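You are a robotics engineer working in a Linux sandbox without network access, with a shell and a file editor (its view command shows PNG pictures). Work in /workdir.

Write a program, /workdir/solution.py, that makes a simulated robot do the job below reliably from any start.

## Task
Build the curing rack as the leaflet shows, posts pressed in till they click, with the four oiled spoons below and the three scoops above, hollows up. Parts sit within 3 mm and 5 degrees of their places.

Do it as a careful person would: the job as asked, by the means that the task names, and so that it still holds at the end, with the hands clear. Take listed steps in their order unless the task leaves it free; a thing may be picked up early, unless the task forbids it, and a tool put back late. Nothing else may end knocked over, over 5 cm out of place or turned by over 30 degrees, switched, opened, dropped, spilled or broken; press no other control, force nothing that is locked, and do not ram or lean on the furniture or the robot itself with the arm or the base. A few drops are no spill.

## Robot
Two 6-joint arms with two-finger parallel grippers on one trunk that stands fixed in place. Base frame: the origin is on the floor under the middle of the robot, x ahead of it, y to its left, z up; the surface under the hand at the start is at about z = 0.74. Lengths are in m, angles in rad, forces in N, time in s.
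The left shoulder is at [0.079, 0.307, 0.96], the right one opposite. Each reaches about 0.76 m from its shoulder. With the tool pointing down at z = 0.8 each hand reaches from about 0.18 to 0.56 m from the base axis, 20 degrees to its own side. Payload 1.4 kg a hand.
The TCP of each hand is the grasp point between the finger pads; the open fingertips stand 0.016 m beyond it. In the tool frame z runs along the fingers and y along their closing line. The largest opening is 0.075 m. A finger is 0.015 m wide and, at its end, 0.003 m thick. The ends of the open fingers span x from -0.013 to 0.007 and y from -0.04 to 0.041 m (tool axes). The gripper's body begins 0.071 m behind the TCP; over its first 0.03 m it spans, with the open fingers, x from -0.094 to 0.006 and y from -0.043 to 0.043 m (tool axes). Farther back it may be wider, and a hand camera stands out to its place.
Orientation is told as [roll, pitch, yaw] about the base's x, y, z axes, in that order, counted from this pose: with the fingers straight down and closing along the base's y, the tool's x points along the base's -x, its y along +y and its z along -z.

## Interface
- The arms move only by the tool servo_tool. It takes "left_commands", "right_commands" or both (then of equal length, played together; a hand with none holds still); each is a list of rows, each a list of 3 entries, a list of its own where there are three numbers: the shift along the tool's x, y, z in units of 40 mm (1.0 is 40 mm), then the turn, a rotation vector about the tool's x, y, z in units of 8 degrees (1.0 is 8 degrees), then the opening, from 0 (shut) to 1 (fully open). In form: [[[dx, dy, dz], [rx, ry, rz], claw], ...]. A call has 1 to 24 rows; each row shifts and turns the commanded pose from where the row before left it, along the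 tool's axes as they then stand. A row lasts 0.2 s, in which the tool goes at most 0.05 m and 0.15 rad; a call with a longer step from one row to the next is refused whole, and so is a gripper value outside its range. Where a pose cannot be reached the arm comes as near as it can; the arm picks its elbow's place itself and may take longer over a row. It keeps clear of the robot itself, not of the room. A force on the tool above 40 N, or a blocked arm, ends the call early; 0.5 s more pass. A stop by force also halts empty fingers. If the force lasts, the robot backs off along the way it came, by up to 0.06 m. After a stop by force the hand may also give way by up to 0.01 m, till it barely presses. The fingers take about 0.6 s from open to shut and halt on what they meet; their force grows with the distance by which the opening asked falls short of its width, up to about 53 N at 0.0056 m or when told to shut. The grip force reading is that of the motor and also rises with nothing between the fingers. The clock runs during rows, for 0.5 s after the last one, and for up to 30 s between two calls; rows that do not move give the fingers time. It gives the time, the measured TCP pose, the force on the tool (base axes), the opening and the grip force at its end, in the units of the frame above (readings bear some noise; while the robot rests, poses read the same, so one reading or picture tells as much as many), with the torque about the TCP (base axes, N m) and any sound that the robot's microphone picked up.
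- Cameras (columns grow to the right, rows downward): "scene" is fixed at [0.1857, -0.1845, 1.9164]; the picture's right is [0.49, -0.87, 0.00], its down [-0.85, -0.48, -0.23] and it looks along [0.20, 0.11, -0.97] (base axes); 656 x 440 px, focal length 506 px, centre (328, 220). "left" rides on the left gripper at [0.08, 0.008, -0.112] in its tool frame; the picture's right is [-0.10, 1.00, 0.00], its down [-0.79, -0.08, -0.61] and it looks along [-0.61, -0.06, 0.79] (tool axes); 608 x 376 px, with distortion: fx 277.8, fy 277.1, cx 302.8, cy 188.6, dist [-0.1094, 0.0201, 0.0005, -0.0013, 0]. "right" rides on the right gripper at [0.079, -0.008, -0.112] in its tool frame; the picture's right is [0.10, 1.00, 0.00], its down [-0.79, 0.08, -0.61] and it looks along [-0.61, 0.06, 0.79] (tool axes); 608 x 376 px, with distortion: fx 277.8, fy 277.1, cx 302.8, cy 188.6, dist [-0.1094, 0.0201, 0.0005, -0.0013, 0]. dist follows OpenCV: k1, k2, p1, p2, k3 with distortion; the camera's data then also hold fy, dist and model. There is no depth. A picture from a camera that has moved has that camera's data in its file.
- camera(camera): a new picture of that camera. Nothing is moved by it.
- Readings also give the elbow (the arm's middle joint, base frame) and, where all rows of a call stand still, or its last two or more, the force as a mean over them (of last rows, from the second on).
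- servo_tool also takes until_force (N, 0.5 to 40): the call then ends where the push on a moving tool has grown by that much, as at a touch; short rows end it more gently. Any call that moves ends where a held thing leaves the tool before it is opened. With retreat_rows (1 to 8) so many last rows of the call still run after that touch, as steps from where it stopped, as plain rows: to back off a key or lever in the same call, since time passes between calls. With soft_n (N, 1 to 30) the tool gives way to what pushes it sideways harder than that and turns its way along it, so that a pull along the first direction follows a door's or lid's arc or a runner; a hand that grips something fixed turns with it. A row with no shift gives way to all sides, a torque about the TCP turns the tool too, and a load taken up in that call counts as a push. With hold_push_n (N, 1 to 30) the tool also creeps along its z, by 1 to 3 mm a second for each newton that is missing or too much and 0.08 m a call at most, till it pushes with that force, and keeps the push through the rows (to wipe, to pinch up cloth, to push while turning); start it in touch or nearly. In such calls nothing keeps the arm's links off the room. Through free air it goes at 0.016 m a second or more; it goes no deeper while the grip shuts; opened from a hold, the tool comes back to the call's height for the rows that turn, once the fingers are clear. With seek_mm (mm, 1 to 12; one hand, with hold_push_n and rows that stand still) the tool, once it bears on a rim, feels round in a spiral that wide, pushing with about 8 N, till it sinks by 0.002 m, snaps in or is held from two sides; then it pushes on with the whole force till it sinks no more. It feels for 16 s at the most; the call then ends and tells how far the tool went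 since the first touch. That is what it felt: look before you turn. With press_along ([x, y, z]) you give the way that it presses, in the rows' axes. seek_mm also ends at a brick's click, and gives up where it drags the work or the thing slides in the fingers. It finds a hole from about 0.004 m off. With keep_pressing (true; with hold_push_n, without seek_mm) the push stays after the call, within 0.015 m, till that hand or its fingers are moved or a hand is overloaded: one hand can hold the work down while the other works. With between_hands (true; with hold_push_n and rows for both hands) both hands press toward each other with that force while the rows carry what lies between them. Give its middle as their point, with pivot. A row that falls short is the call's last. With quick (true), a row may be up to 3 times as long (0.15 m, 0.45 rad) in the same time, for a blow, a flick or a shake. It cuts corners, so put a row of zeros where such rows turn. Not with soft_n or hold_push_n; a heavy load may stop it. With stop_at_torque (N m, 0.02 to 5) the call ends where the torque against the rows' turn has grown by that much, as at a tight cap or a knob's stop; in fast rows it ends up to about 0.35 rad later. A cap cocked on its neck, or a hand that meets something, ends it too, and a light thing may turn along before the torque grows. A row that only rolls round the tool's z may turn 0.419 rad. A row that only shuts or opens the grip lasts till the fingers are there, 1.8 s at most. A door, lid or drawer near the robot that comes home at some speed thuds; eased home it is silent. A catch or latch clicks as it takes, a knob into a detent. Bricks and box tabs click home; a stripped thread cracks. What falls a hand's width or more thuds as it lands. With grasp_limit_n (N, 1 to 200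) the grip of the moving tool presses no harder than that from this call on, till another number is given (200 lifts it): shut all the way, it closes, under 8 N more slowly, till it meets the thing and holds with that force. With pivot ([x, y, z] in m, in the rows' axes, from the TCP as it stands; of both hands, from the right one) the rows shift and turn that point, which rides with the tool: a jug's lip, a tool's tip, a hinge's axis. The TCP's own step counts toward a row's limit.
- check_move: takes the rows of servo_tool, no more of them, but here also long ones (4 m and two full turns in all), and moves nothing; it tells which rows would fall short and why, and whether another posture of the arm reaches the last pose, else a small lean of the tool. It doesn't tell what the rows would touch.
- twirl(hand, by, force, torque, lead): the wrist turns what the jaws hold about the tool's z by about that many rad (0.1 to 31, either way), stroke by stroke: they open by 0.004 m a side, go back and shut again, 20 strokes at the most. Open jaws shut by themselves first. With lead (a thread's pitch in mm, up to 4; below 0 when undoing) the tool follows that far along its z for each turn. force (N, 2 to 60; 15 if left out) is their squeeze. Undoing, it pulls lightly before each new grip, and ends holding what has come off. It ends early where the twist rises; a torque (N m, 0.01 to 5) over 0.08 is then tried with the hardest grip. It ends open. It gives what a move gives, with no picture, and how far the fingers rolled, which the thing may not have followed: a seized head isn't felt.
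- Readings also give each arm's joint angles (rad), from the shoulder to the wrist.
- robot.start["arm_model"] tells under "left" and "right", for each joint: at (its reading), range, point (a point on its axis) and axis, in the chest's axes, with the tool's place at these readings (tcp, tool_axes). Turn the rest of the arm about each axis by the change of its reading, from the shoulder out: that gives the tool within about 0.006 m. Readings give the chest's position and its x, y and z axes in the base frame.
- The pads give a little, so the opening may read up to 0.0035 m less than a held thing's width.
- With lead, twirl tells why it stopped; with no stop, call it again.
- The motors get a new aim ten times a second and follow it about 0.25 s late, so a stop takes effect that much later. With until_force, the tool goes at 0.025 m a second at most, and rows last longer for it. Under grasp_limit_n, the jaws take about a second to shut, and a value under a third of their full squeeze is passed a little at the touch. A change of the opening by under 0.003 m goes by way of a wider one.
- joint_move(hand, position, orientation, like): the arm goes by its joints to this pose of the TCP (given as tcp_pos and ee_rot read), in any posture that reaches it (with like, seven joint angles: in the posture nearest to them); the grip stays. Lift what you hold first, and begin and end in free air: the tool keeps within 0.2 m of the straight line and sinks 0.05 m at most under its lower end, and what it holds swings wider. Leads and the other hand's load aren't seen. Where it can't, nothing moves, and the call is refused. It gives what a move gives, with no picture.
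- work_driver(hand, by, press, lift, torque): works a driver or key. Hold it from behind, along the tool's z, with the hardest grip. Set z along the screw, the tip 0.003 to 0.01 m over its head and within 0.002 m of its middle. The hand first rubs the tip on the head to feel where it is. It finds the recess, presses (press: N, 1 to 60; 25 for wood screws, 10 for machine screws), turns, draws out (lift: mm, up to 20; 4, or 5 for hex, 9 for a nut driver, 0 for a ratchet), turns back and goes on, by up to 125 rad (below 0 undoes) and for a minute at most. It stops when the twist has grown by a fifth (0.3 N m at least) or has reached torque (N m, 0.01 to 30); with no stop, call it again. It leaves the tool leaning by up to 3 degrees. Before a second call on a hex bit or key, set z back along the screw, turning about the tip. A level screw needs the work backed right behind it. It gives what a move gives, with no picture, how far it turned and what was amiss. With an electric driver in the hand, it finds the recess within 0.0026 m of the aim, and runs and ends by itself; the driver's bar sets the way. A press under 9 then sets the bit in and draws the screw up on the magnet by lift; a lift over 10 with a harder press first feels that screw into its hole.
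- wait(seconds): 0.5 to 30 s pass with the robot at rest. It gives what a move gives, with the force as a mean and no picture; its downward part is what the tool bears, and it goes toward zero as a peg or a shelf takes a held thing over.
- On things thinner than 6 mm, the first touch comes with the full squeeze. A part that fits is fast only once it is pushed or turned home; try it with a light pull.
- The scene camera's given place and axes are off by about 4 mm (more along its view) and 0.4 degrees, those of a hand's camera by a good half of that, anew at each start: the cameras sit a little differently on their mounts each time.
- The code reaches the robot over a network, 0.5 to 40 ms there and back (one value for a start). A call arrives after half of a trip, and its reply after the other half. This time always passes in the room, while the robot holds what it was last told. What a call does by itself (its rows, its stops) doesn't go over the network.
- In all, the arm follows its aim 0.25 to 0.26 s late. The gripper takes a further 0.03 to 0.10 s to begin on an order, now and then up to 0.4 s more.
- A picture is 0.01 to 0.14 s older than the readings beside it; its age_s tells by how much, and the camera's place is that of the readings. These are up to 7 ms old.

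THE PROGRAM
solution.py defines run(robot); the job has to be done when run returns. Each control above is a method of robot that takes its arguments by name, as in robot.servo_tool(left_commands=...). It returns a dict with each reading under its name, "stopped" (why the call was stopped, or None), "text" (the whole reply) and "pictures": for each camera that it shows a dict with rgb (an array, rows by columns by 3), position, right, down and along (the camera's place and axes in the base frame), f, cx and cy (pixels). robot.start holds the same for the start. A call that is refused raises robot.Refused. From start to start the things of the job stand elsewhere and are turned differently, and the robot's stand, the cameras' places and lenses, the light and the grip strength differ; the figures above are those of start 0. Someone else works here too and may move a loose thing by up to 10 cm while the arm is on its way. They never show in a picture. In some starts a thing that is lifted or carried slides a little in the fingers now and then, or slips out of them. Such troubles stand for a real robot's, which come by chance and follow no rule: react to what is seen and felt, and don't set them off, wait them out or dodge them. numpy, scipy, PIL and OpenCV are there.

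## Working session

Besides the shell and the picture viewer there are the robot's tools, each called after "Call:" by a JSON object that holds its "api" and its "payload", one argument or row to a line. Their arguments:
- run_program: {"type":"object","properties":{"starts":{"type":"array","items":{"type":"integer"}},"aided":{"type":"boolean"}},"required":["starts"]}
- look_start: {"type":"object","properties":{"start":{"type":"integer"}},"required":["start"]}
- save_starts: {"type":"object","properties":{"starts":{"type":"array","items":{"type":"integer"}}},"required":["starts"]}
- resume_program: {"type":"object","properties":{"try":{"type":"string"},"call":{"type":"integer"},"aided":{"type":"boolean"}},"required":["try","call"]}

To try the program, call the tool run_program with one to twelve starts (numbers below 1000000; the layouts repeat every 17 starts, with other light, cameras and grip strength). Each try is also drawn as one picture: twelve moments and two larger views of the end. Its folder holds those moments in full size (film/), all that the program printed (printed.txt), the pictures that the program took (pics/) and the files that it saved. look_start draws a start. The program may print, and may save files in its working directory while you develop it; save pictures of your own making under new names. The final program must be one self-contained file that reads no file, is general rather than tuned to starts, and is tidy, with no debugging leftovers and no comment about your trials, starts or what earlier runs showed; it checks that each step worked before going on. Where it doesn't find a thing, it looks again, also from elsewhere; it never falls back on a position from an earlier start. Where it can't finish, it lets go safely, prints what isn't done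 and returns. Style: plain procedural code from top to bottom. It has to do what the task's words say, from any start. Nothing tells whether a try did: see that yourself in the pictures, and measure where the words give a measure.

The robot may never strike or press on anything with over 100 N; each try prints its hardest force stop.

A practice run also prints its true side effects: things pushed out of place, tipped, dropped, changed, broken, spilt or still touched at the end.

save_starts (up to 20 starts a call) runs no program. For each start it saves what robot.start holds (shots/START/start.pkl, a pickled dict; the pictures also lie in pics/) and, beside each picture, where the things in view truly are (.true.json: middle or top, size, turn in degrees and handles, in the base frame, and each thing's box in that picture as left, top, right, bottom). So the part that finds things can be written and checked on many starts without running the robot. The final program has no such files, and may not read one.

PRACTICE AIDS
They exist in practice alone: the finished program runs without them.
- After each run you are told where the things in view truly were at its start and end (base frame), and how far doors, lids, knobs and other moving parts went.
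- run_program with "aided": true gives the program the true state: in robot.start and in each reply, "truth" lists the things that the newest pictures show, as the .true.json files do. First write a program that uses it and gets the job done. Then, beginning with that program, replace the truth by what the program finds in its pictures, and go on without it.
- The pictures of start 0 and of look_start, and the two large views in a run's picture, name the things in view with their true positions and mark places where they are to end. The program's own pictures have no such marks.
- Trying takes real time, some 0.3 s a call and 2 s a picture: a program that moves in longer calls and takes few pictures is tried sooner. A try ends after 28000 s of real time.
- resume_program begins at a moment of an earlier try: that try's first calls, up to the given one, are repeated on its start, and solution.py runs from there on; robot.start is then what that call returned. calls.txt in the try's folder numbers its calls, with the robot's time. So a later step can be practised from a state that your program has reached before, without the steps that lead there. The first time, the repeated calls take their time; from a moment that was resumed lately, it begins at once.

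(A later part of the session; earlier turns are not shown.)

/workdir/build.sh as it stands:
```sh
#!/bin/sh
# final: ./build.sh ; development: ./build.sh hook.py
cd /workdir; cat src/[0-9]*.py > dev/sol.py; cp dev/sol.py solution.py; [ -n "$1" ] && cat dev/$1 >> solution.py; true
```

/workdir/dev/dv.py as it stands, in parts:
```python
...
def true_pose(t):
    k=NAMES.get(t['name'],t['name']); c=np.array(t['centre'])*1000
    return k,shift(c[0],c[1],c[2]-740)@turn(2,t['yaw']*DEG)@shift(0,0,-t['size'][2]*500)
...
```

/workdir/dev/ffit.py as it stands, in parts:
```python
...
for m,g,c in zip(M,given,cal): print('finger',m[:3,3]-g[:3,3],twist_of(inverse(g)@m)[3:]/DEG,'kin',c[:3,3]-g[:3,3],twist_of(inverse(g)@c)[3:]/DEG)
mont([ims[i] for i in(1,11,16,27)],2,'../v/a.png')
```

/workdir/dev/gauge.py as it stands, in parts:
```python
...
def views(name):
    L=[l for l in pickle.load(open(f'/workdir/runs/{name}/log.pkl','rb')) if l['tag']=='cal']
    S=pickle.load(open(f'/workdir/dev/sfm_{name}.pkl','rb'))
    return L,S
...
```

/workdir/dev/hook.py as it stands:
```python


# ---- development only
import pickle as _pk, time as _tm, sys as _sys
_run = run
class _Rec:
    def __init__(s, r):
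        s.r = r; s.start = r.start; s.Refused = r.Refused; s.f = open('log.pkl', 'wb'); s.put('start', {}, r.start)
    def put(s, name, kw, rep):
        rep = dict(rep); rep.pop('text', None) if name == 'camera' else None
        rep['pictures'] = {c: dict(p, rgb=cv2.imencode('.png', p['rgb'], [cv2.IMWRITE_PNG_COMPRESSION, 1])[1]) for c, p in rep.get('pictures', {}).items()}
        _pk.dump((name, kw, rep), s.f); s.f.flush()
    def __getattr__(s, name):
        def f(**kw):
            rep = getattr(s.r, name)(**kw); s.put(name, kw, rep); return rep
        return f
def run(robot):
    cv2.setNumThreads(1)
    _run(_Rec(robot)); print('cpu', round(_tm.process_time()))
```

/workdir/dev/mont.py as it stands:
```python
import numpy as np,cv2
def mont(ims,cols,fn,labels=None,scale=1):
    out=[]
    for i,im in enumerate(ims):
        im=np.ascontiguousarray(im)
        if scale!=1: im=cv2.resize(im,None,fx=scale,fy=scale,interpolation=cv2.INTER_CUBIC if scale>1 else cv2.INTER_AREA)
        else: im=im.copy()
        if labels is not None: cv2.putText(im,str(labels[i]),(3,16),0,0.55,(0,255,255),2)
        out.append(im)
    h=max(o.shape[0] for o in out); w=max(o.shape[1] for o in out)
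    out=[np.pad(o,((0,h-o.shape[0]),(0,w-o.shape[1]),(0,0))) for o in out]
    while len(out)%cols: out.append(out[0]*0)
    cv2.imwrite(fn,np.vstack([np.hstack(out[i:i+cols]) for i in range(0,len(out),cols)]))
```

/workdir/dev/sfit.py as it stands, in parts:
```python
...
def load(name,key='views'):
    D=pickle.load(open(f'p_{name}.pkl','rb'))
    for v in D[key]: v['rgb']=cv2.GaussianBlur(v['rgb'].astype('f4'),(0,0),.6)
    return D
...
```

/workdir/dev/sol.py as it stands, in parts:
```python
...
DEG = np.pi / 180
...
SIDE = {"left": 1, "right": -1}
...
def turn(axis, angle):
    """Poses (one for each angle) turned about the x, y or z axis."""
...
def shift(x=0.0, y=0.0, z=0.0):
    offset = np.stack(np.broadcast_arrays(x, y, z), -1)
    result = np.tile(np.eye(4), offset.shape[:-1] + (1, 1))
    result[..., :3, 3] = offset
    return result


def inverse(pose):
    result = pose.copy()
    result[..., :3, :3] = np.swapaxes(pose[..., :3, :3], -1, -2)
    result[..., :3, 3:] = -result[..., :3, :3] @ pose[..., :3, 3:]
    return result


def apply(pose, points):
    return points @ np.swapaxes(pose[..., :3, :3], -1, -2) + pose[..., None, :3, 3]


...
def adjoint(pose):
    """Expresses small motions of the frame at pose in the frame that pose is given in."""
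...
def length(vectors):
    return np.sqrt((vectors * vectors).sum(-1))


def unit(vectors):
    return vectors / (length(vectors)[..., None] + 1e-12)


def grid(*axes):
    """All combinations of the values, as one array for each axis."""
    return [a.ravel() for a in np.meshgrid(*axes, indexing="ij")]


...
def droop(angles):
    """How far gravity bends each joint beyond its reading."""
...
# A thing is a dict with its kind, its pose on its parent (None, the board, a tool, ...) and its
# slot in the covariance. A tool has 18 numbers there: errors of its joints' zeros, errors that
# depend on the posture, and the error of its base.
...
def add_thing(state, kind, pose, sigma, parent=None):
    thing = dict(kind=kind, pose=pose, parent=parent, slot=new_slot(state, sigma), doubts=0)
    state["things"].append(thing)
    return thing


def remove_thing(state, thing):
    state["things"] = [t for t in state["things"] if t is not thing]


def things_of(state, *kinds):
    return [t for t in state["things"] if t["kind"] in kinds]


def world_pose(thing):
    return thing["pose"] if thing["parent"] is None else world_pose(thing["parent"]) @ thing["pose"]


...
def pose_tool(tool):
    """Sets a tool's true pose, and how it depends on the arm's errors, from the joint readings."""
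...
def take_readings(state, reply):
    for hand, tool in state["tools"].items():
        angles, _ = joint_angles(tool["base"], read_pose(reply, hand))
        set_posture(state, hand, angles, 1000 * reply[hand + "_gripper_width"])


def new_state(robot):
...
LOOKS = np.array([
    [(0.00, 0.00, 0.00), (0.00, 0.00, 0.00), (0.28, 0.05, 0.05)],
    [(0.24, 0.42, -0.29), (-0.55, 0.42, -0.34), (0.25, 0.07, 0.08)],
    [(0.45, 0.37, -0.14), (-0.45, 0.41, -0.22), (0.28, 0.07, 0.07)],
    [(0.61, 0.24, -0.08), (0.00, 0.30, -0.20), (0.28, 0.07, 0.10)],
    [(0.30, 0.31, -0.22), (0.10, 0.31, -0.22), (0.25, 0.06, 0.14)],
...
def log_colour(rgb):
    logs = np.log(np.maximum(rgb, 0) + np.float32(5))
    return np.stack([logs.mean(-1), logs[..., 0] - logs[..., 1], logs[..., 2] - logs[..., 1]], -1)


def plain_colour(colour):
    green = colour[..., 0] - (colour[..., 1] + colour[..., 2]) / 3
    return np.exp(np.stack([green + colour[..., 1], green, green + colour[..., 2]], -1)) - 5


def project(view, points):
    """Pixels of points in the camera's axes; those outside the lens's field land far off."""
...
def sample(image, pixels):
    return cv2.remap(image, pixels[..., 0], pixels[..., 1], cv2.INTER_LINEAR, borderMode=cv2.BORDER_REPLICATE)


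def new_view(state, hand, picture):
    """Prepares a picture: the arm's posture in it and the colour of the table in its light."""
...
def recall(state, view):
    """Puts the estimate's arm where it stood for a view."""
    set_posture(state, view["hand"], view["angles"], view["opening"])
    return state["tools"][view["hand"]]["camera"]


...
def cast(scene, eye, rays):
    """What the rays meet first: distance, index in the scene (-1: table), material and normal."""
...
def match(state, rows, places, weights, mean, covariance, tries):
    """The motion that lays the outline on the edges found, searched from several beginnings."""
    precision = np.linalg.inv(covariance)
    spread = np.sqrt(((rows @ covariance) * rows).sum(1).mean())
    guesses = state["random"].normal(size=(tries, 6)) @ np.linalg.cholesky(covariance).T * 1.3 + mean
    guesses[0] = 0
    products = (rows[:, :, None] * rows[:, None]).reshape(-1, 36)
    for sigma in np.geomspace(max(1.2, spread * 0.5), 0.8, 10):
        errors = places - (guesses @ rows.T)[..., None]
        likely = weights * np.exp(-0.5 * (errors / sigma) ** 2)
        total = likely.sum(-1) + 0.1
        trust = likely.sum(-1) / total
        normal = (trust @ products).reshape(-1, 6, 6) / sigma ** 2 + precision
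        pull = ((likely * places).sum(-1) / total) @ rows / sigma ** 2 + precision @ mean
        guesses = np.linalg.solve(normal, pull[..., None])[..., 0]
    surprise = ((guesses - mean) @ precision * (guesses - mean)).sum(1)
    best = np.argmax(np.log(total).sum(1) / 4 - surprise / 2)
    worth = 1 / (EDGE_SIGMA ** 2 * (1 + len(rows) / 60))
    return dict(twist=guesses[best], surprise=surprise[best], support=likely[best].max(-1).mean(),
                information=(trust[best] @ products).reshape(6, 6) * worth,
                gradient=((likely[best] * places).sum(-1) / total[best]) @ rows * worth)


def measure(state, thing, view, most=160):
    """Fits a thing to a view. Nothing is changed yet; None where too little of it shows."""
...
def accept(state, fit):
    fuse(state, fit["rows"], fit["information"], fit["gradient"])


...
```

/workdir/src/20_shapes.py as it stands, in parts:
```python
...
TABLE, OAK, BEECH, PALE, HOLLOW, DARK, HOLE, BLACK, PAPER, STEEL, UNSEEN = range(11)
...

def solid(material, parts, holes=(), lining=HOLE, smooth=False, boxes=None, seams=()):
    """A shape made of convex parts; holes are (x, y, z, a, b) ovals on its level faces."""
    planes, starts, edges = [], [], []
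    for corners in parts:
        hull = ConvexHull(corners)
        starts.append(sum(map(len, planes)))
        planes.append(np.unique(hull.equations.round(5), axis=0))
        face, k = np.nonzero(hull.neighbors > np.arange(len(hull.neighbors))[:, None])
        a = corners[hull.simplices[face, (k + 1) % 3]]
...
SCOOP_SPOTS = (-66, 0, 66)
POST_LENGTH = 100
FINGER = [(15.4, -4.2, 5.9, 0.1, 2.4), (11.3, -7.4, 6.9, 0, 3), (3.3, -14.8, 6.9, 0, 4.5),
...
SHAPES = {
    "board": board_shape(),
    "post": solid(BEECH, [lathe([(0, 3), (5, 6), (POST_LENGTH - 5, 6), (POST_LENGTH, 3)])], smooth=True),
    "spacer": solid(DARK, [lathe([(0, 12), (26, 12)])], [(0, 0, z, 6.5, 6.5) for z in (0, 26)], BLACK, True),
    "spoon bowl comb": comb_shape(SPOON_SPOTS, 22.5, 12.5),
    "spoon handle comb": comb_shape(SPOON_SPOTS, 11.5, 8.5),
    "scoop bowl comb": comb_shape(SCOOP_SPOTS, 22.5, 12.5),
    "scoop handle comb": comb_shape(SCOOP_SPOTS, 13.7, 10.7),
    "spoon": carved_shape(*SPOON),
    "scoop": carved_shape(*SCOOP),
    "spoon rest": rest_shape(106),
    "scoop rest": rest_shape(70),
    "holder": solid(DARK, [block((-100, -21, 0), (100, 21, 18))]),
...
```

```bash
cd /workdir/src; cat > 50_find.py <<'E'
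# ---------------------------------------------------------------- finding things

CELL = 2.5
MAP_CORNER = np.array([130.0, -800.0])
MAP_SHAPE = (288, 680)
NOTHING = 255
COMBS = ("spoon bowl comb", "spoon handle comb", "scoop bowl comb", "scoop handle comb")
SEARCH_SIGMA = np.array([5, 5, 0.15, 0.1 * DEG, 0.1 * DEG, 3 * DEG])
ASKEW_SIGMA = np.array([5, 5, 5, 14 * DEG, 6 * DEG, 4 * DEG])
BEDDED_SIGMA = np.array([0.4, 0.4, 0.4, 0.4 * DEG, 0.4 * DEG, 0.3 * DEG])


def map_points(height, stride=1):
    x, y = np.meshgrid(*[np.arange(0, n, stride) * CELL for n in MAP_SHAPE], indexing="ij")
    return np.stack([x + MAP_CORNER[0], y + MAP_CORNER[1], np.full(x.shape, float(height))], -1)


def owners(state, view, things):
    """For each pixel, whether one of the things should show there or close by."""
    camera = world_pose(recall(state, view))
    width, height = view["size"] // 4
    pixels = np.stack(grid(np.arange(height), np.arange(width))[::-1], -1) * 4 + 1.5
    lens = np.array([[view["f"], 0, view["cx"]], [0, view["fy"], view["cy"]], [0, 0, 1]])
    rays = cv2.undistortPoints(pixels[:, None], lens, np.array(view["dist"], float))[:, 0]
    rays = unit(np.c_[rays, np.ones(len(rays))]) @ camera[:3, :3].T
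    hit = cast([(t, world_pose(t)) for t in things], camera[:3, 3], rays)[1] >= 0
    hit = cv2.dilate(hit.reshape(height, width).astype(np.uint8), np.ones((3, 3)))
    return cv2.resize(hit, tuple(view["size"]), interpolation=cv2.INTER_NEAREST) > 0


def labels_of(state, view):
    """The material that each pixel looks like; NOTHING where the hand itself shows."""
    if "labels" not in view:
        colour = log_colour(view["rgb"])
        best = np.full(colour.shape[:2], 14, np.float32)
        labels = np.full(colour.shape[:2], UNSEEN, np.uint8)
        for material, face, label in ((TABLE, 0, TABLE), (OAK, 0, OAK), (BEECH, 0, BEECH), (PALE, 0, PALE),
                                      (HOLLOW, 0, HOLLOW), (DARK, 0, DARK), (DARK, 1, DARK),
                                      (BEECH, 1, HOLE), (PAPER, 0, PAPER), (STEEL, 1, STEEL)):
            expected = log_colour(np.minimum(plain_colour(LOOKS[material, face] + view["table"]), 255))
            misfit = np.square((colour - expected.astype(np.float32)) / LOOKS[material, 2].astype(np.float32))
            misfit = misfit[..., 0] * (0.4 if material == TABLE else 1) + misfit[..., 1] + misfit[..., 2]
            labels[misfit < best] = label
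            best = np.minimum(best, misfit)
        tool = state["tools"][view["hand"]]
        labels[owners(state, view, [t for t in state["things"] if t["parent"] is tool])] = NOTHING
        view["labels"] = labels
    return view["labels"]


def look_up(state, view, image, points):
    """An image's values where points show in a view, and how well it sees them."""
    camera = world_pose(recall(state, view))
    pixels = project(view, apply(inverse(camera), points).astype(np.float32))
    values = cv2.remap(image, pixels[..., 0], pixels[..., 1], cv2.INTER_NEAREST, borderValue=NOTHING)
    drop = camera[2, 3] - points[..., 2]
    return values, (values != NOTHING) * (np.maximum(drop, 0) / length(points - camera[:3, 3])) ** 6


def top_view(state, views, height, materials):
    """Seen from above: the share of each map cell at a height that shows the materials."""
    points = map_points(height)
    found, seen = np.zeros((2,) + MAP_SHAPE, np.float32)
    for view in views:
        labels, weight = look_up(state, view, labels_of(state, view), points)
        found += weight * np.isin(labels, materials)
        seen += weight
    return found / (seen + 0.01), seen


def footprint(kind, pose, origin, size):
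    mask = np.zeros(size, np.uint8)
    for part in SHAPES[kind]["parts"]:
        corners = (apply(pose, part)[:, :2] - origin) / CELL
        cv2.fillConvexPoly(mask, cv2.convexHull(np.round(corners[:, ::-1] * 16).astype(np.int32)), 1, shift=4)
    return mask


def candidates(share, kind, attitude, yaws, count, least):
    """The poses at which a thing's footprint best matches a top view, with their scores."""
    half = int(length(apply(attitude, SHAPES[kind]["corners"])[:, :2]).max() / CELL) + 5
    best, best_yaw = np.zeros((2,) + MAP_SHAPE, np.float32)
    for yaw in yaws:
        inside = footprint(kind, turn(2, yaw * DEG) @ attitude, -half * CELL, (2 * half + 1,) * 2)
        ring = cv2.dilate(inside, np.ones((9, 9))) - cv2.dilate(inside, np.ones((3, 3)))
        kernel = inside / inside.sum() - ring / ring.sum()
        score = cv2.filter2D(share, -1, kernel.astype(np.float32), borderType=cv2.BORDER_CONSTANT)
        best_yaw[score > best] = yaw
        best = np.maximum(best, score)
    peaks = np.argwhere((best == cv2.dilate(best, np.ones((9, 9)))) & (best > least))
    found = [(best[i, j], shift(*MAP_CORNER + CELL * np.array([i, j])) @ turn(2, best_yaw[i, j] * DEG))
             for i, j in peaks]
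    return sorted(found, key=lambda f: -f[0])[:count]


def snapshot(state):
    movers = state["things"] + [tool["camera"] for tool in state["tools"].values()]
    return (state["covariance"].copy(), list(state["things"]), [(t, t["pose"]) for t in movers],
            [(tool, tool["errors"].copy(), tool["angles"], tool["opening"]) for tool in state["tools"].values()])


def restore(state, saved):
    state["covariance"], state["things"] = saved[0].copy(), list(saved[1])
    for thing, pose in saved[2]:
        thing["pose"] = pose
    for tool, errors, angles, opening in saved[3]:
        tool.update(errors=errors.copy(), angles=angles, droop=droop(angles), opening=opening)
        pose_tool(tool)


def best_views(state, views, kind, pose, count):
    """The views that show a thing at pose best, the best one first."""
    points = apply(pose, SHAPES[kind]["points"][::max(1, len(SHAPES[kind]["points"]) // 60)])
    worth = []
    for view in views:
        weight = look_up(state, view, labels_of(state, view), points[None])[1]
        eye = world_pose(state["tools"][view["hand"]]["camera"])[:3, 3]
        worth.append((weight ** 0.3).mean() ** 2 / length(pose[:3, 3] - eye))
    return [views[i] for i in np.argsort(worth)[::-1][:count] if worth[i] > 0.15 * max(worth)]


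def trial(state, views, kind, pose, sigma):
    """How well a thing near pose would explain the views (0 to 1), and its fitted pose."""
    saved = snapshot(state)
    thing = add_thing(state, kind, pose, sigma)
    shown = backed = 0
    for repeat in range(2):
        for view in views:
            recall(state, view)
            fit = measure(state, thing, view, 110)
            if fit and fit["support"] > 0.25 and repeat == 0:
                accept(state, fit)
            if fit and repeat:
                shown, backed = shown + fit["shown"], backed + fit["shown"] * fit["support"]
        if thing["pose"] is pose:
            break
    pose = thing["pose"]
    restore(state, saved)
    return backed / (shown + 25), pose


def depth_in(kind, pose, points):
    """The distance of points from a thing's boxes, below zero inside them."""
    boxes = SHAPES[kind]["boxes"]
    local = apply(inverse(pose), points)[..., None, :]
    beyond = np.maximum(boxes[:, 0] - local, local - boxes[:, 1])
    return (length(np.maximum(beyond, 0)) + np.minimum(beyond.max(-1), 0)).min(-1)


def taken(state, kind, pose):
    """Whether a thing at pose would lie within one that is known already."""
    middles = apply(pose, np.array([part.mean(0) for part in SHAPES[kind]["parts"]]))
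    return any((depth_in(t["kind"], world_pose(t), middles) < 0).mean() > 0.3 for t in state["things"])


def resting(kind, attitude, height=0.0):
    """The pose of a thing in an attitude with its middle over the origin, at a height."""
    corners = apply(attitude, SHAPES[kind]["corners"])
    low, high = corners.min(0), corners.max(0)
    return shift(*-(low + high)[:2] / 2, height - low[2]) @ attitude


def ways_to_lie(kind, tumbled):
    """For a kind: the materials that show, its footprint's attitude, its yaws, and what to try.

    Each try is a kind, a pose within the footprint's frame, and its spread along the table's axes.
    """
    level = np.eye(4)
    if kind in COMBS:
        rolls = (90, -90, 180) if tumbled else (0,)
        spread = SEARCH_SIGMA + tumbled * np.array([0, 0, 4, 3 * DEG, 3 * DEG, 0])
        return (BEECH,), level, range(0, 180, 3), [
            (comb, resting(comb, turn(0, roll * DEG)), spread) for comb in COMBS for roll in rolls]
    if kind in ("spoon", "scoop"):
        rolls = (90, -90, 180) if tumbled else (0, 45, -45)
        return (PALE, HOLLOW), level, range(0, 360, 6), [
            (kind, resting(kind, turn(0, roll * DEG), 3 if roll else 8), ASKEW_SIGMA) for roll in rolls]
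    if kind == "post":
        lying = resting(kind, turn(1, 90 * DEG))
        return (BEECH,), lying, range(0, 180, 6), [(kind, shift(z=z) @ lying, ASKEW_SIGMA) for z in (0, 18)]
    if kind == "spacer":
        lying = [turn(2, yaw * DEG) @ resting(kind, turn(1, 90 * DEG)) for yaw in range(0, 180, 30)]
        spread = SEARCH_SIGMA + [0, 0, 0, 0, 0, 10 * DEG]
        poses = lying + [shift(z=18) @ p for p in lying + [level]] if tumbled else [level]
        return (DARK,), level, [0], [(kind, pose, spread) for pose in poses]
    return (DARK,), level, range(0, 180, 3), [(kind, level, SEARCH_SIGMA)]


def search(state, views, kind, wanted, tumbled=False):
    """Adds the things that the views show of the wanted kinds (a list, from which they go)."""
    materials, attitude, yaws, tries = ways_to_lie(kind, tumbled)
    saved = snapshot(state)
    share, _ = top_view(state, views, 0.8 * apply(attitude, SHAPES[kind]["corners"])[:, 2].max() + 4, materials)
    for thing in state["things"]:
        if SHAPES[thing["kind"]]["material"] in materials and thing["kind"] != "post":
            share *= 1 - footprint(thing["kind"], world_pose(thing), MAP_CORNER, MAP_SHAPE)
    restore(state, saved)
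    results = []
    for score, place in candidates(share, kind, attitude, yaws, len(wanted) + 4, 0.22):
        chosen = best_views(state, views, kind, place @ attitude, 3)
        for name, pose, spread in tries:
            if name in wanted and not taken(state, name, place @ pose):
                sigma = (abs(adjoint(inverse(pose))[3:, 3:]) @ spread.reshape(2, 3).T).T.ravel()
                results.append((name, sigma, score) + trial(state, chosen, name, place @ pose, sigma))
    restore(state, saved)
    found = []
    for name, sigma, score, support, pose in sorted(results, key=lambda r: -r[3]):
        if support > 0.4 and name in wanted and not taken(state, name, pose):
            wanted.remove(name)
            found.append(add_thing(state, name, pose, np.minimum(sigma, np.repeat([2, 5 * DEG], 3))))
    state["debug"] = results
    return found


def refine(state, views, things):
    """Fits things to earlier views."""
    for view in views:
        recall(state, view)
        for thing in things:
            fit = measure(state, thing, view)
            if fit and fit["support"] > 0.45 and fit["shown"] > 40 and fit["surprise"] < 30:
                accept(state, fit)


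def find_board(state, views):
    """Finds the board and calibrates both arms on it, beginning with the clearest view."""
    saved = snapshot(state)
    guesses = []
    for view in views:
        share, _ = top_view(state, [view], 18, (OAK,))
        guesses += [(score, pose, view) for score, pose in
                    candidates(share, "board", np.eye(4), range(-120, -59, 5), 1, 0.3)]
    for _, pose, first in sorted(guesses, key=lambda g: -g[0])[:4]:
        restore(state, saved)
        board = add_thing(state, "board", pose, np.array([25, 25, 0.05, 1e-4, 1e-4, 5 * DEG]))
        waiting, hands = [first] + [v for v in best_views(state, views, "board", pose, 9) if v is not first], []
        for least in (0.75, 0.65, 0.6):
            for view in list(waiting):
                recall(state, view)
                fit = measure(state, board, view)
                if fit and fit["support"] > least and fit["shown"] > (250 if view["hand"] in hands else 400):
                    accept(state, fit)
                    waiting = [v for v in waiting if v is not view]
                    hands.append(view["hand"])
        if all(hands.count(hand) >= 2 for hand in SIDE):
            return board
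    restore(state, saved)
    return None


def find_leaflet(state, views):
    """Finds the leaflet by its foot, which stands behind the board."""
    share, _ = top_view(state, views, 10, (PAPER,))
    across, ahead = grid(np.arange(-240, 241, 10), np.arange(-30, 41, 10))
    inside = (abs(across) < 210) & (ahead > 0)
    weight = np.where(inside, 1 / inside.sum(), -1 / (~inside).sum())
    x, y, yaw = grid(np.arange(75, 330, 8), np.arange(-300, 301, 12), np.arange(-15, 16, 3))
    board = state["board"]["pose"]
    poses = shift(board[0, 3] + x, board[1, 3] + y) @ turn(2, (yaw - 90) * DEG)
    cells = (apply(poses, np.c_[across, ahead, 0 * ahead])[..., :2] - MAP_CORNER) / CELL
    scores = sample(share, cells[..., ::-1].astype(np.float32)) @ weight
    if scores.max() > 0.3:
        leaflet = add_thing(state, "leaflet", poses[scores.argmax()], np.array([8, 6, 1, 2 * DEG, 1e-3, 2 * DEG]))
        for view in best_views(state, views, "leaflet", leaflet["pose"], 6) * 2:
            recall(state, view)
            fit = measure(state, leaflet, view)
            if fit and fit["support"] > 0.3:
                accept(state, fit)


def find_posts(state, views, holder):
    """Adds the posts that stand in the holder."""
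    posts = [add_thing(state, "post", shift(x, 0, HOLDER_FLOOR), np.array([1, 1, 1, DEG, DEG, 1e-3]), holder)
             for x in (-75, -25, 25, 75)]
    for post in posts:
        supports = []
        for view in best_views(state, views, "post", world_pose(post), 5):
            recall(state, view)
            fit = measure(state, post, view)
            if fit and fit["shown"] > 40:
                supports.append(fit["support"])
        if max(supports, default=0) < 0.4:
            remove_thing(state, post)


def map_obstacles(state, views):
    """Maps the table, and the height of whatever else stands on it, by carving out free space."""
    share, seen = top_view(state, views, 0, (TABLE,))
    green = cv2.morphologyEx(((share > 0.7) & (seen > 0.02)).astype(np.uint8), cv2.MORPH_OPEN, np.ones((5, 5)))
    board = world_pose(state["board"])
    for thing in state["things"]:
        if thing["slot"] is not None and thing["kind"] != "leaflet":
            green |= cv2.dilate(footprint(thing["kind"], world_pose(thing), MAP_CORNER, MAP_SHAPE), np.ones((9, 9)))
    pieces = cv2.connectedComponents(green)[1]
    table = np.zeros(MAP_SHAPE, np.uint8)
    cv2.fillConvexPoly(table, cv2.convexHull(cv2.findNonZero(
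        (pieces == pieces[tuple(((board[:2, 3] - MAP_CORNER) / CELL).astype(int))]).astype(np.uint8))), 1)
    state["table"] = cv2.distanceTransform(table, cv2.DIST_L2, 3)[::2, ::2] * CELL
    levels = np.arange(5, 280, 15)
    points = np.vstack([map_points(z, 2) for z in levels])
    free = np.zeros(points.shape[:2], bool)
    for view in views:
        labels = labels_of(state, view)
        strange = (labels != TABLE) & ~owners(state, view, state["things"])
        strange = cv2.morphologyEx(strange.astype(np.uint8), cv2.MORPH_OPEN, np.ones((5, 5)))
        free |= look_up(state, view, np.where(labels == NOTHING, NOTHING, strange).astype(np.uint8), points)[0] == 0
    solid_so_far = np.cumprod(~free.reshape((len(levels),) + state["table"].shape), 0)
    heights = np.r_[0, levels + 15][solid_so_far.sum(0)] * (state["table"] > 12)
    heights = cv2.morphologyEx(heights.astype(np.float32), cv2.MORPH_OPEN, np.ones((2, 2)))
    state["heights"] = cv2.dilate(heights, np.ones((3, 3)))


def take_stock(state, views):
    """Finds what the views show of the board, the leaflet, the rests and the parts."""
    for view in views[::3]:
        recall(state, view)
        for finger in state["tools"][view["hand"]]["fingers"]:
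            fit = measure(state, finger, view)
            if fit and fit["support"] > 0.45:
                accept(state, fit)
    state["board"] = find_board(state, views)
    if state["board"] is None:
        return
    for view in views:
        view.pop("labels", None)
    find_leaflet(state, views)
    for holder in search(state, views, "holder", ["holder"]):
        find_posts(state, views, holder)
    for kind, wanted in ((COMBS[0], list(COMBS)), ("spacer", ["spacer"] * 4), ("spoon rest", ["spoon rest"]),
                         ("scoop rest", ["scoop rest"]), ("spoon", ["spoon"] * 4), ("scoop", ["scoop"] * 3)):
        found = search(state, views, kind, wanted)
        if kind in (COMBS[0], "spacer"):
            refine(state, views, found)
    refine(state, views, [t for t in state["things"] if t["slot"] is not None and t["kind"] != "leaflet"])


E
sed -i 's/^POST_LENGTH = 100/POST_LENGTH = 100\nHOLDER_FLOOR = 5/' 20_shapes.py; cd ..; ./build.sh; cd dev; cat >> dv.py <<'E'
import json,glob
def readlog(run):
    f=open(f'/workdir/runs/{run}/log.pkl','rb')
    while True:
        try: n,kw,r=pickle.load(f)
        except Exception: return
        yield n,kw,r
def unpack(r):
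    for p in r.get('pictures',{}).values():
        if p['rgb'].ndim<3: p['rgb']=cv2.imdecode(p['rgb'],1)
    return r
def truth_of(run):
    T={}
    for f in glob.glob(f"/workdir/shots/{int(run.split('start')[1])%17}/pics/*.true.json"):
        for t in json.load(open(f))['things']: T[(t['name'],tuple(t['centre']))]=t
    return list(T.values())
def survey_views(run,n=16):
    V=[]
    for name,kw,r in readlog(run):
        unpack(r)
        if name=='start': state=new_state(types.SimpleNamespace(start=r))
        elif name=='camera':
            V.append(new_view(state,kw['camera'],r['pictures'][kw['camera']]))
            if len(V)==n: break
        else: take_readings(state,r)
    return state,V
def centre(t): s=SHAPES[t['kind']]; return apply(world_pose(t),((s['low']+s['high'])/2)[None])[0]
def yaw_of(P): return np.arctan2(P[1,0],P[0,0])/DEG
def tilt_of(P): return np.arccos(np.clip(P[2,2],-1,1))/DEG
def compare(state,T):
    b=[t for t in T if t['name']=='drip board'][0]; B=true_pose(b)[1]; E=state['board']['pose']
    if B[1,0]>0: B=B@turn(2,np.pi)
    A=shift(*B[:3,3]-E[:3,3]); out=[]; pairs=[]
    for t in T:
        k,P=true_pose(t); c=np.array(t['centre'])*1000-[0,0,740]; cand=things_of(state,k)
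        if not cand: out.append('MISSING '+k); continue
        m=min(cand,key=lambda x:length(apply(A,centre(x)[None])[0]-c))
        if length(apply(A,centre(m)[None])[0]-c)>25: out.append('MISSING '+k)
        else: pairs.append((k,t,m,c))
    a=np.array([centre(m)[:2] for _,_,m,_ in pairs]); c=np.array([c[:2] for *_,c in pairs]); am,cm=a.mean(0),c.mean(0); th=np.angle(((c-cm)@[1,1j]*np.conj((a-am)@[1,1j])).sum())
    A=shift(*cm)@turn(2,th)@shift(*-am); errs=[]
    for k,t,m,c in pairs:
        e=apply(A,centre(m)[None])[0]-c; P=A@world_pose(m); per=360 if k in('spoon','scoop') else 180; dy=(yaw_of(P)-t['yaw']+per/2)%per-per/2 if k not in('spacer','post') else 0; dt=tilt_of(P)-t['tilt']; errs.append(length(e))
        if length(e)>2.5 or abs(dy)>2 or abs(dt)>5: out.append(f"{k}{e.round(1)} dyaw {dy:.1f} tilt {tilt_of(P):.0f}/{t['tilt']}")
    return f'rms {np.sqrt(np.mean(np.square(errs))):.1f} gauge {cm-am} {th/DEG:.2f} '+'; '.join(out)
def topdown(state,V,z=16):
    P=map_points(z); acc=np.zeros(MAP_SHAPE+(3,)); W=np.zeros(MAP_SHAPE)
    for v in V:
        _,w=look_up(state,v,labels_of(state,v),P); cam=world_pose(recall(state,v)); w=w**2
        acc+=w[...,None]*sample(v['rgb'],project(v,apply(inverse(cam),P)))*np.array([95,110,100])/plain_colour(v['table']); W+=w
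    im=(acc/(W[...,None]+1e-30)).clip(0,255).astype('u1')[:,:,::-1].copy()
    if 'heights' in state:
        H=cv2.resize(state['heights'],MAP_SHAPE[::-1],interpolation=cv2.INTER_NEAREST); col=cv2.applyColorMap((H*.9).clip(0,255).astype('u1'),cv2.COLORMAP_JET); im[H>0]=im[H>0]//2+col[H>0]//2
        cv2.drawContours(im,cv2.findContours(cv2.resize((state['table']>0).astype('u1'),MAP_SHAPE[::-1]),0,1)[0],-1,(255,255,0))
    for t in state['things']:
        if t['slot'] is not None: cv2.drawContours(im,cv2.findContours(footprint(t['kind'],world_pose(t),MAP_CORNER,MAP_SHAPE),1,1)[0],-1,(255,0,255))
    return im[::-1,::-1].copy()
E
cat > tfind.py <<'E'
from dv import *
import collections
for run in sys.argv[1:]:
    state,V=survey_views(run); t0=time.time(); take_stock(state,V)
    if state['board'] is None: print(run,'NO BOARD'); continue
    t1=time.time(); map_obstacles(state,V); n=collections.Counter(t['kind'] for t in state['things'])
    print(run,f'{t1-t0:.0f}+{time.time()-t1:.0f}s',[n[k] for k in('leaflet','holder','post','spoon rest','scoop rest')],compare(state,truth_of(run)),flush=True)
    cv2.imwrite(f'../v/top_{run}.png',topdown(state,V)); state['robot']=None
    pickle.dump((state,[dict(v,rgb=None,labels=None) for v in V]),open(f'st_{run}.pkl','wb'))
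E
python tfind.py 006_start{34,35,36,37,38} > o.txt 2>&1 & python tfind.py 006_start{39,40,41,42}; wait; cat o.txt
```

```text
006_start39 55+6s [1, 1, 4, 1, 1] rms 1.0 gauge [5.74 0.99] -0.02 
006_start40 53+6s [1, 1, 4, 0, 1] rms 1.1 gauge [2.06 2.82] 0.17 MISSING scoop; scoop[ 0.5  0.5 -3.1] dyaw 0.5 tilt 1/0
006_start41 NO BOARD
006_start42 NO BOARD
006_start34 54+6s [1, 1, 3, 1, 1] rms 0.7 gauge [-0.91 11.47] 1.76 
006_start35 52+6s [1, 1, 4, 1, 1] rms 1.1 gauge [-5.61  0.21] -0.36 MISSING spacer; scoop[ 0.5  0.4 -2.9] dyaw -0.0 tilt 2/0
006_start36 49+6s [1, 0, 0, 1, 1] rms 0.8 gauge [1.02 9.49] 1.32 
006_start37 NO BOARD
006_start38 NO BOARD
```

```bash
cd /workdir/dev; cat > t7.py <<'E'
from dv import *
ims=[]
PAL=np.array([[60,120,60],[0,100,200],[120,180,255],[200,255,255],[0,220,220],[60,40,90],[0,50,110],[0,0,0],[255,255,255],[80,80,80],[255,0,255]]+[[0,0,0]]*245,'u1')
for run in ['006_start41','006_start37']:
    state,V=survey_views(run); om=sol.measure
    def m(s,t,v,*a):
        f=om(s,t,v,*a)
        if f and t['kind']=='board': print([x is v for x in V].index(True),f"{f['support']:.2f}/{f['shown']:.0f}/{f['surprise']:.0f}",end='  ')
        return f
    sol.measure=m
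    for i,view in enumerate(V):
        share,_=top_view(state,[view],18,(OAK,)); c=candidates(share,'board',np.eye(4),range(-120,-59,5),1,.3)
        if c: print(i,round(float(c[0][0]),2),c[0][1][:2,3],yaw_of(c[0][1]),view['table'])
    find_board(state,V); print(); sol.measure=om
    for i in(0,1,8): ims+=[V[i]['rgb'].astype('u1')[:,:,::-1],PAL[V[i]['labels']]]
mont(ims,4,'../v/a.png',scale=.75)
E
python t7.py
```

```text
1 0.36 [512.5 142.5] -95.00000150525098 [ 4.86 -0.15 -0.08]
5 0.57 [505. 220.] -79.99999767274336 [ 4.85 -0.15 -0.07]
8 0.78 [485. 190.] -84.99999667351618 [ 4.63 -0.17 -0.06]
8 0.89/392/1  2 0.76/609/1  7 0.84/242/1  3 0.72/324/1  1 0.88/399/1  8 0.87/167/1  7 0.80/366/4  3 0.71/541/1  8 0.87/157/1  5 0.87/306/3  2 0.77/608/3  8 0.83/162/1  7 0.84/242/1  3 0.74/314/1  1 0.87/399/1  5 0.90/285/2  8 0.88/393/1  7 0.83/270/1  3 0.72/536/2  8 0.88/393/1  1 0.51/56/1  2 0.40/682/2  8 0.35/140/1  7 0.47/147/2  1 0.09/545/2  2 0.40/682/2  8 0.39/135/1  7 0.49/147/2  1 0.09/545/2  2 0.40/682/2  8 0.37/141/1  7 0.52/222/4  
0 0.41 [422.5 -20. ] -100.0000005060238 [ 4.4  -0.18 -0.1 ]
1 0.64 [425.  -5.] -100.0000005060238 [ 4.29 -0.18 -0.11]
3 0.54 [400.  30.] -100.0000005060238 [ 4.43 -0.17 -0.09]
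8 0.62 [415. -15.] -100.0000005060238 [ 4.65 -0.2  -0.08]
11 0.44 [425. -25.] -95.00000150525098 [ 4.57 -0.23 -0.09]
12 0.64 [420. -30.] -100.0000005060238 [ 4.67 -0.21 -0.08]
13 0.31 [475. -30.] -120.00000333930421 [ 4.53 -0.22 -0.1 ]
1 0.73/476/1  0 0.75/564/1  8 0.79/308/2  2 0.67/388/4  12 0.88/251/2  11 0.84/209/2  1 0.73/475/7  8 0.81/342/2  2 0.67/389/1  12 0.89/246/1  11 0.82/241/2  8 0.80/330/2  12 0.89/246/1  11 0.82/241/2  12 0.89/257/2  0 0.76/567/1  1 0.73/475/6  8 0.80/341/2  2 0.68/389/4  11 0.83/209/3  12 0.88/251/2  1 0.74/475/6  8 0.80/341/2  2 0.67/385/1  11 0.81/237/3  12 0.89/251/2  8 0.79/306/2  11 0.81/237/3  8 0.82/343/2  1 0.71/443/1  2 0.71/285/1  12 0.90/252/2  11 0.83/216/2  8 0.82/343/2  1 0.70/443/1  2 0.68/384/1  12 0.89/251/3  11 0.82/209/3  8 0.80/331/2  12 0.89/251/3  11 0.82/209/3  3 0.61/89/3  8 0.81/342/5  2 0.48/220/2  1 0.49/484/8  12 0.88/246/6  3 0.61/89/3  8 0.81/342/5  2 0.49/220/2  1 0.49/488/8  12 0.88/246/6  3 0.58/89/3  8 0.81/342/5  2 0.48/220/2  1 0.49/484/8  12 0.63/276/4  
```

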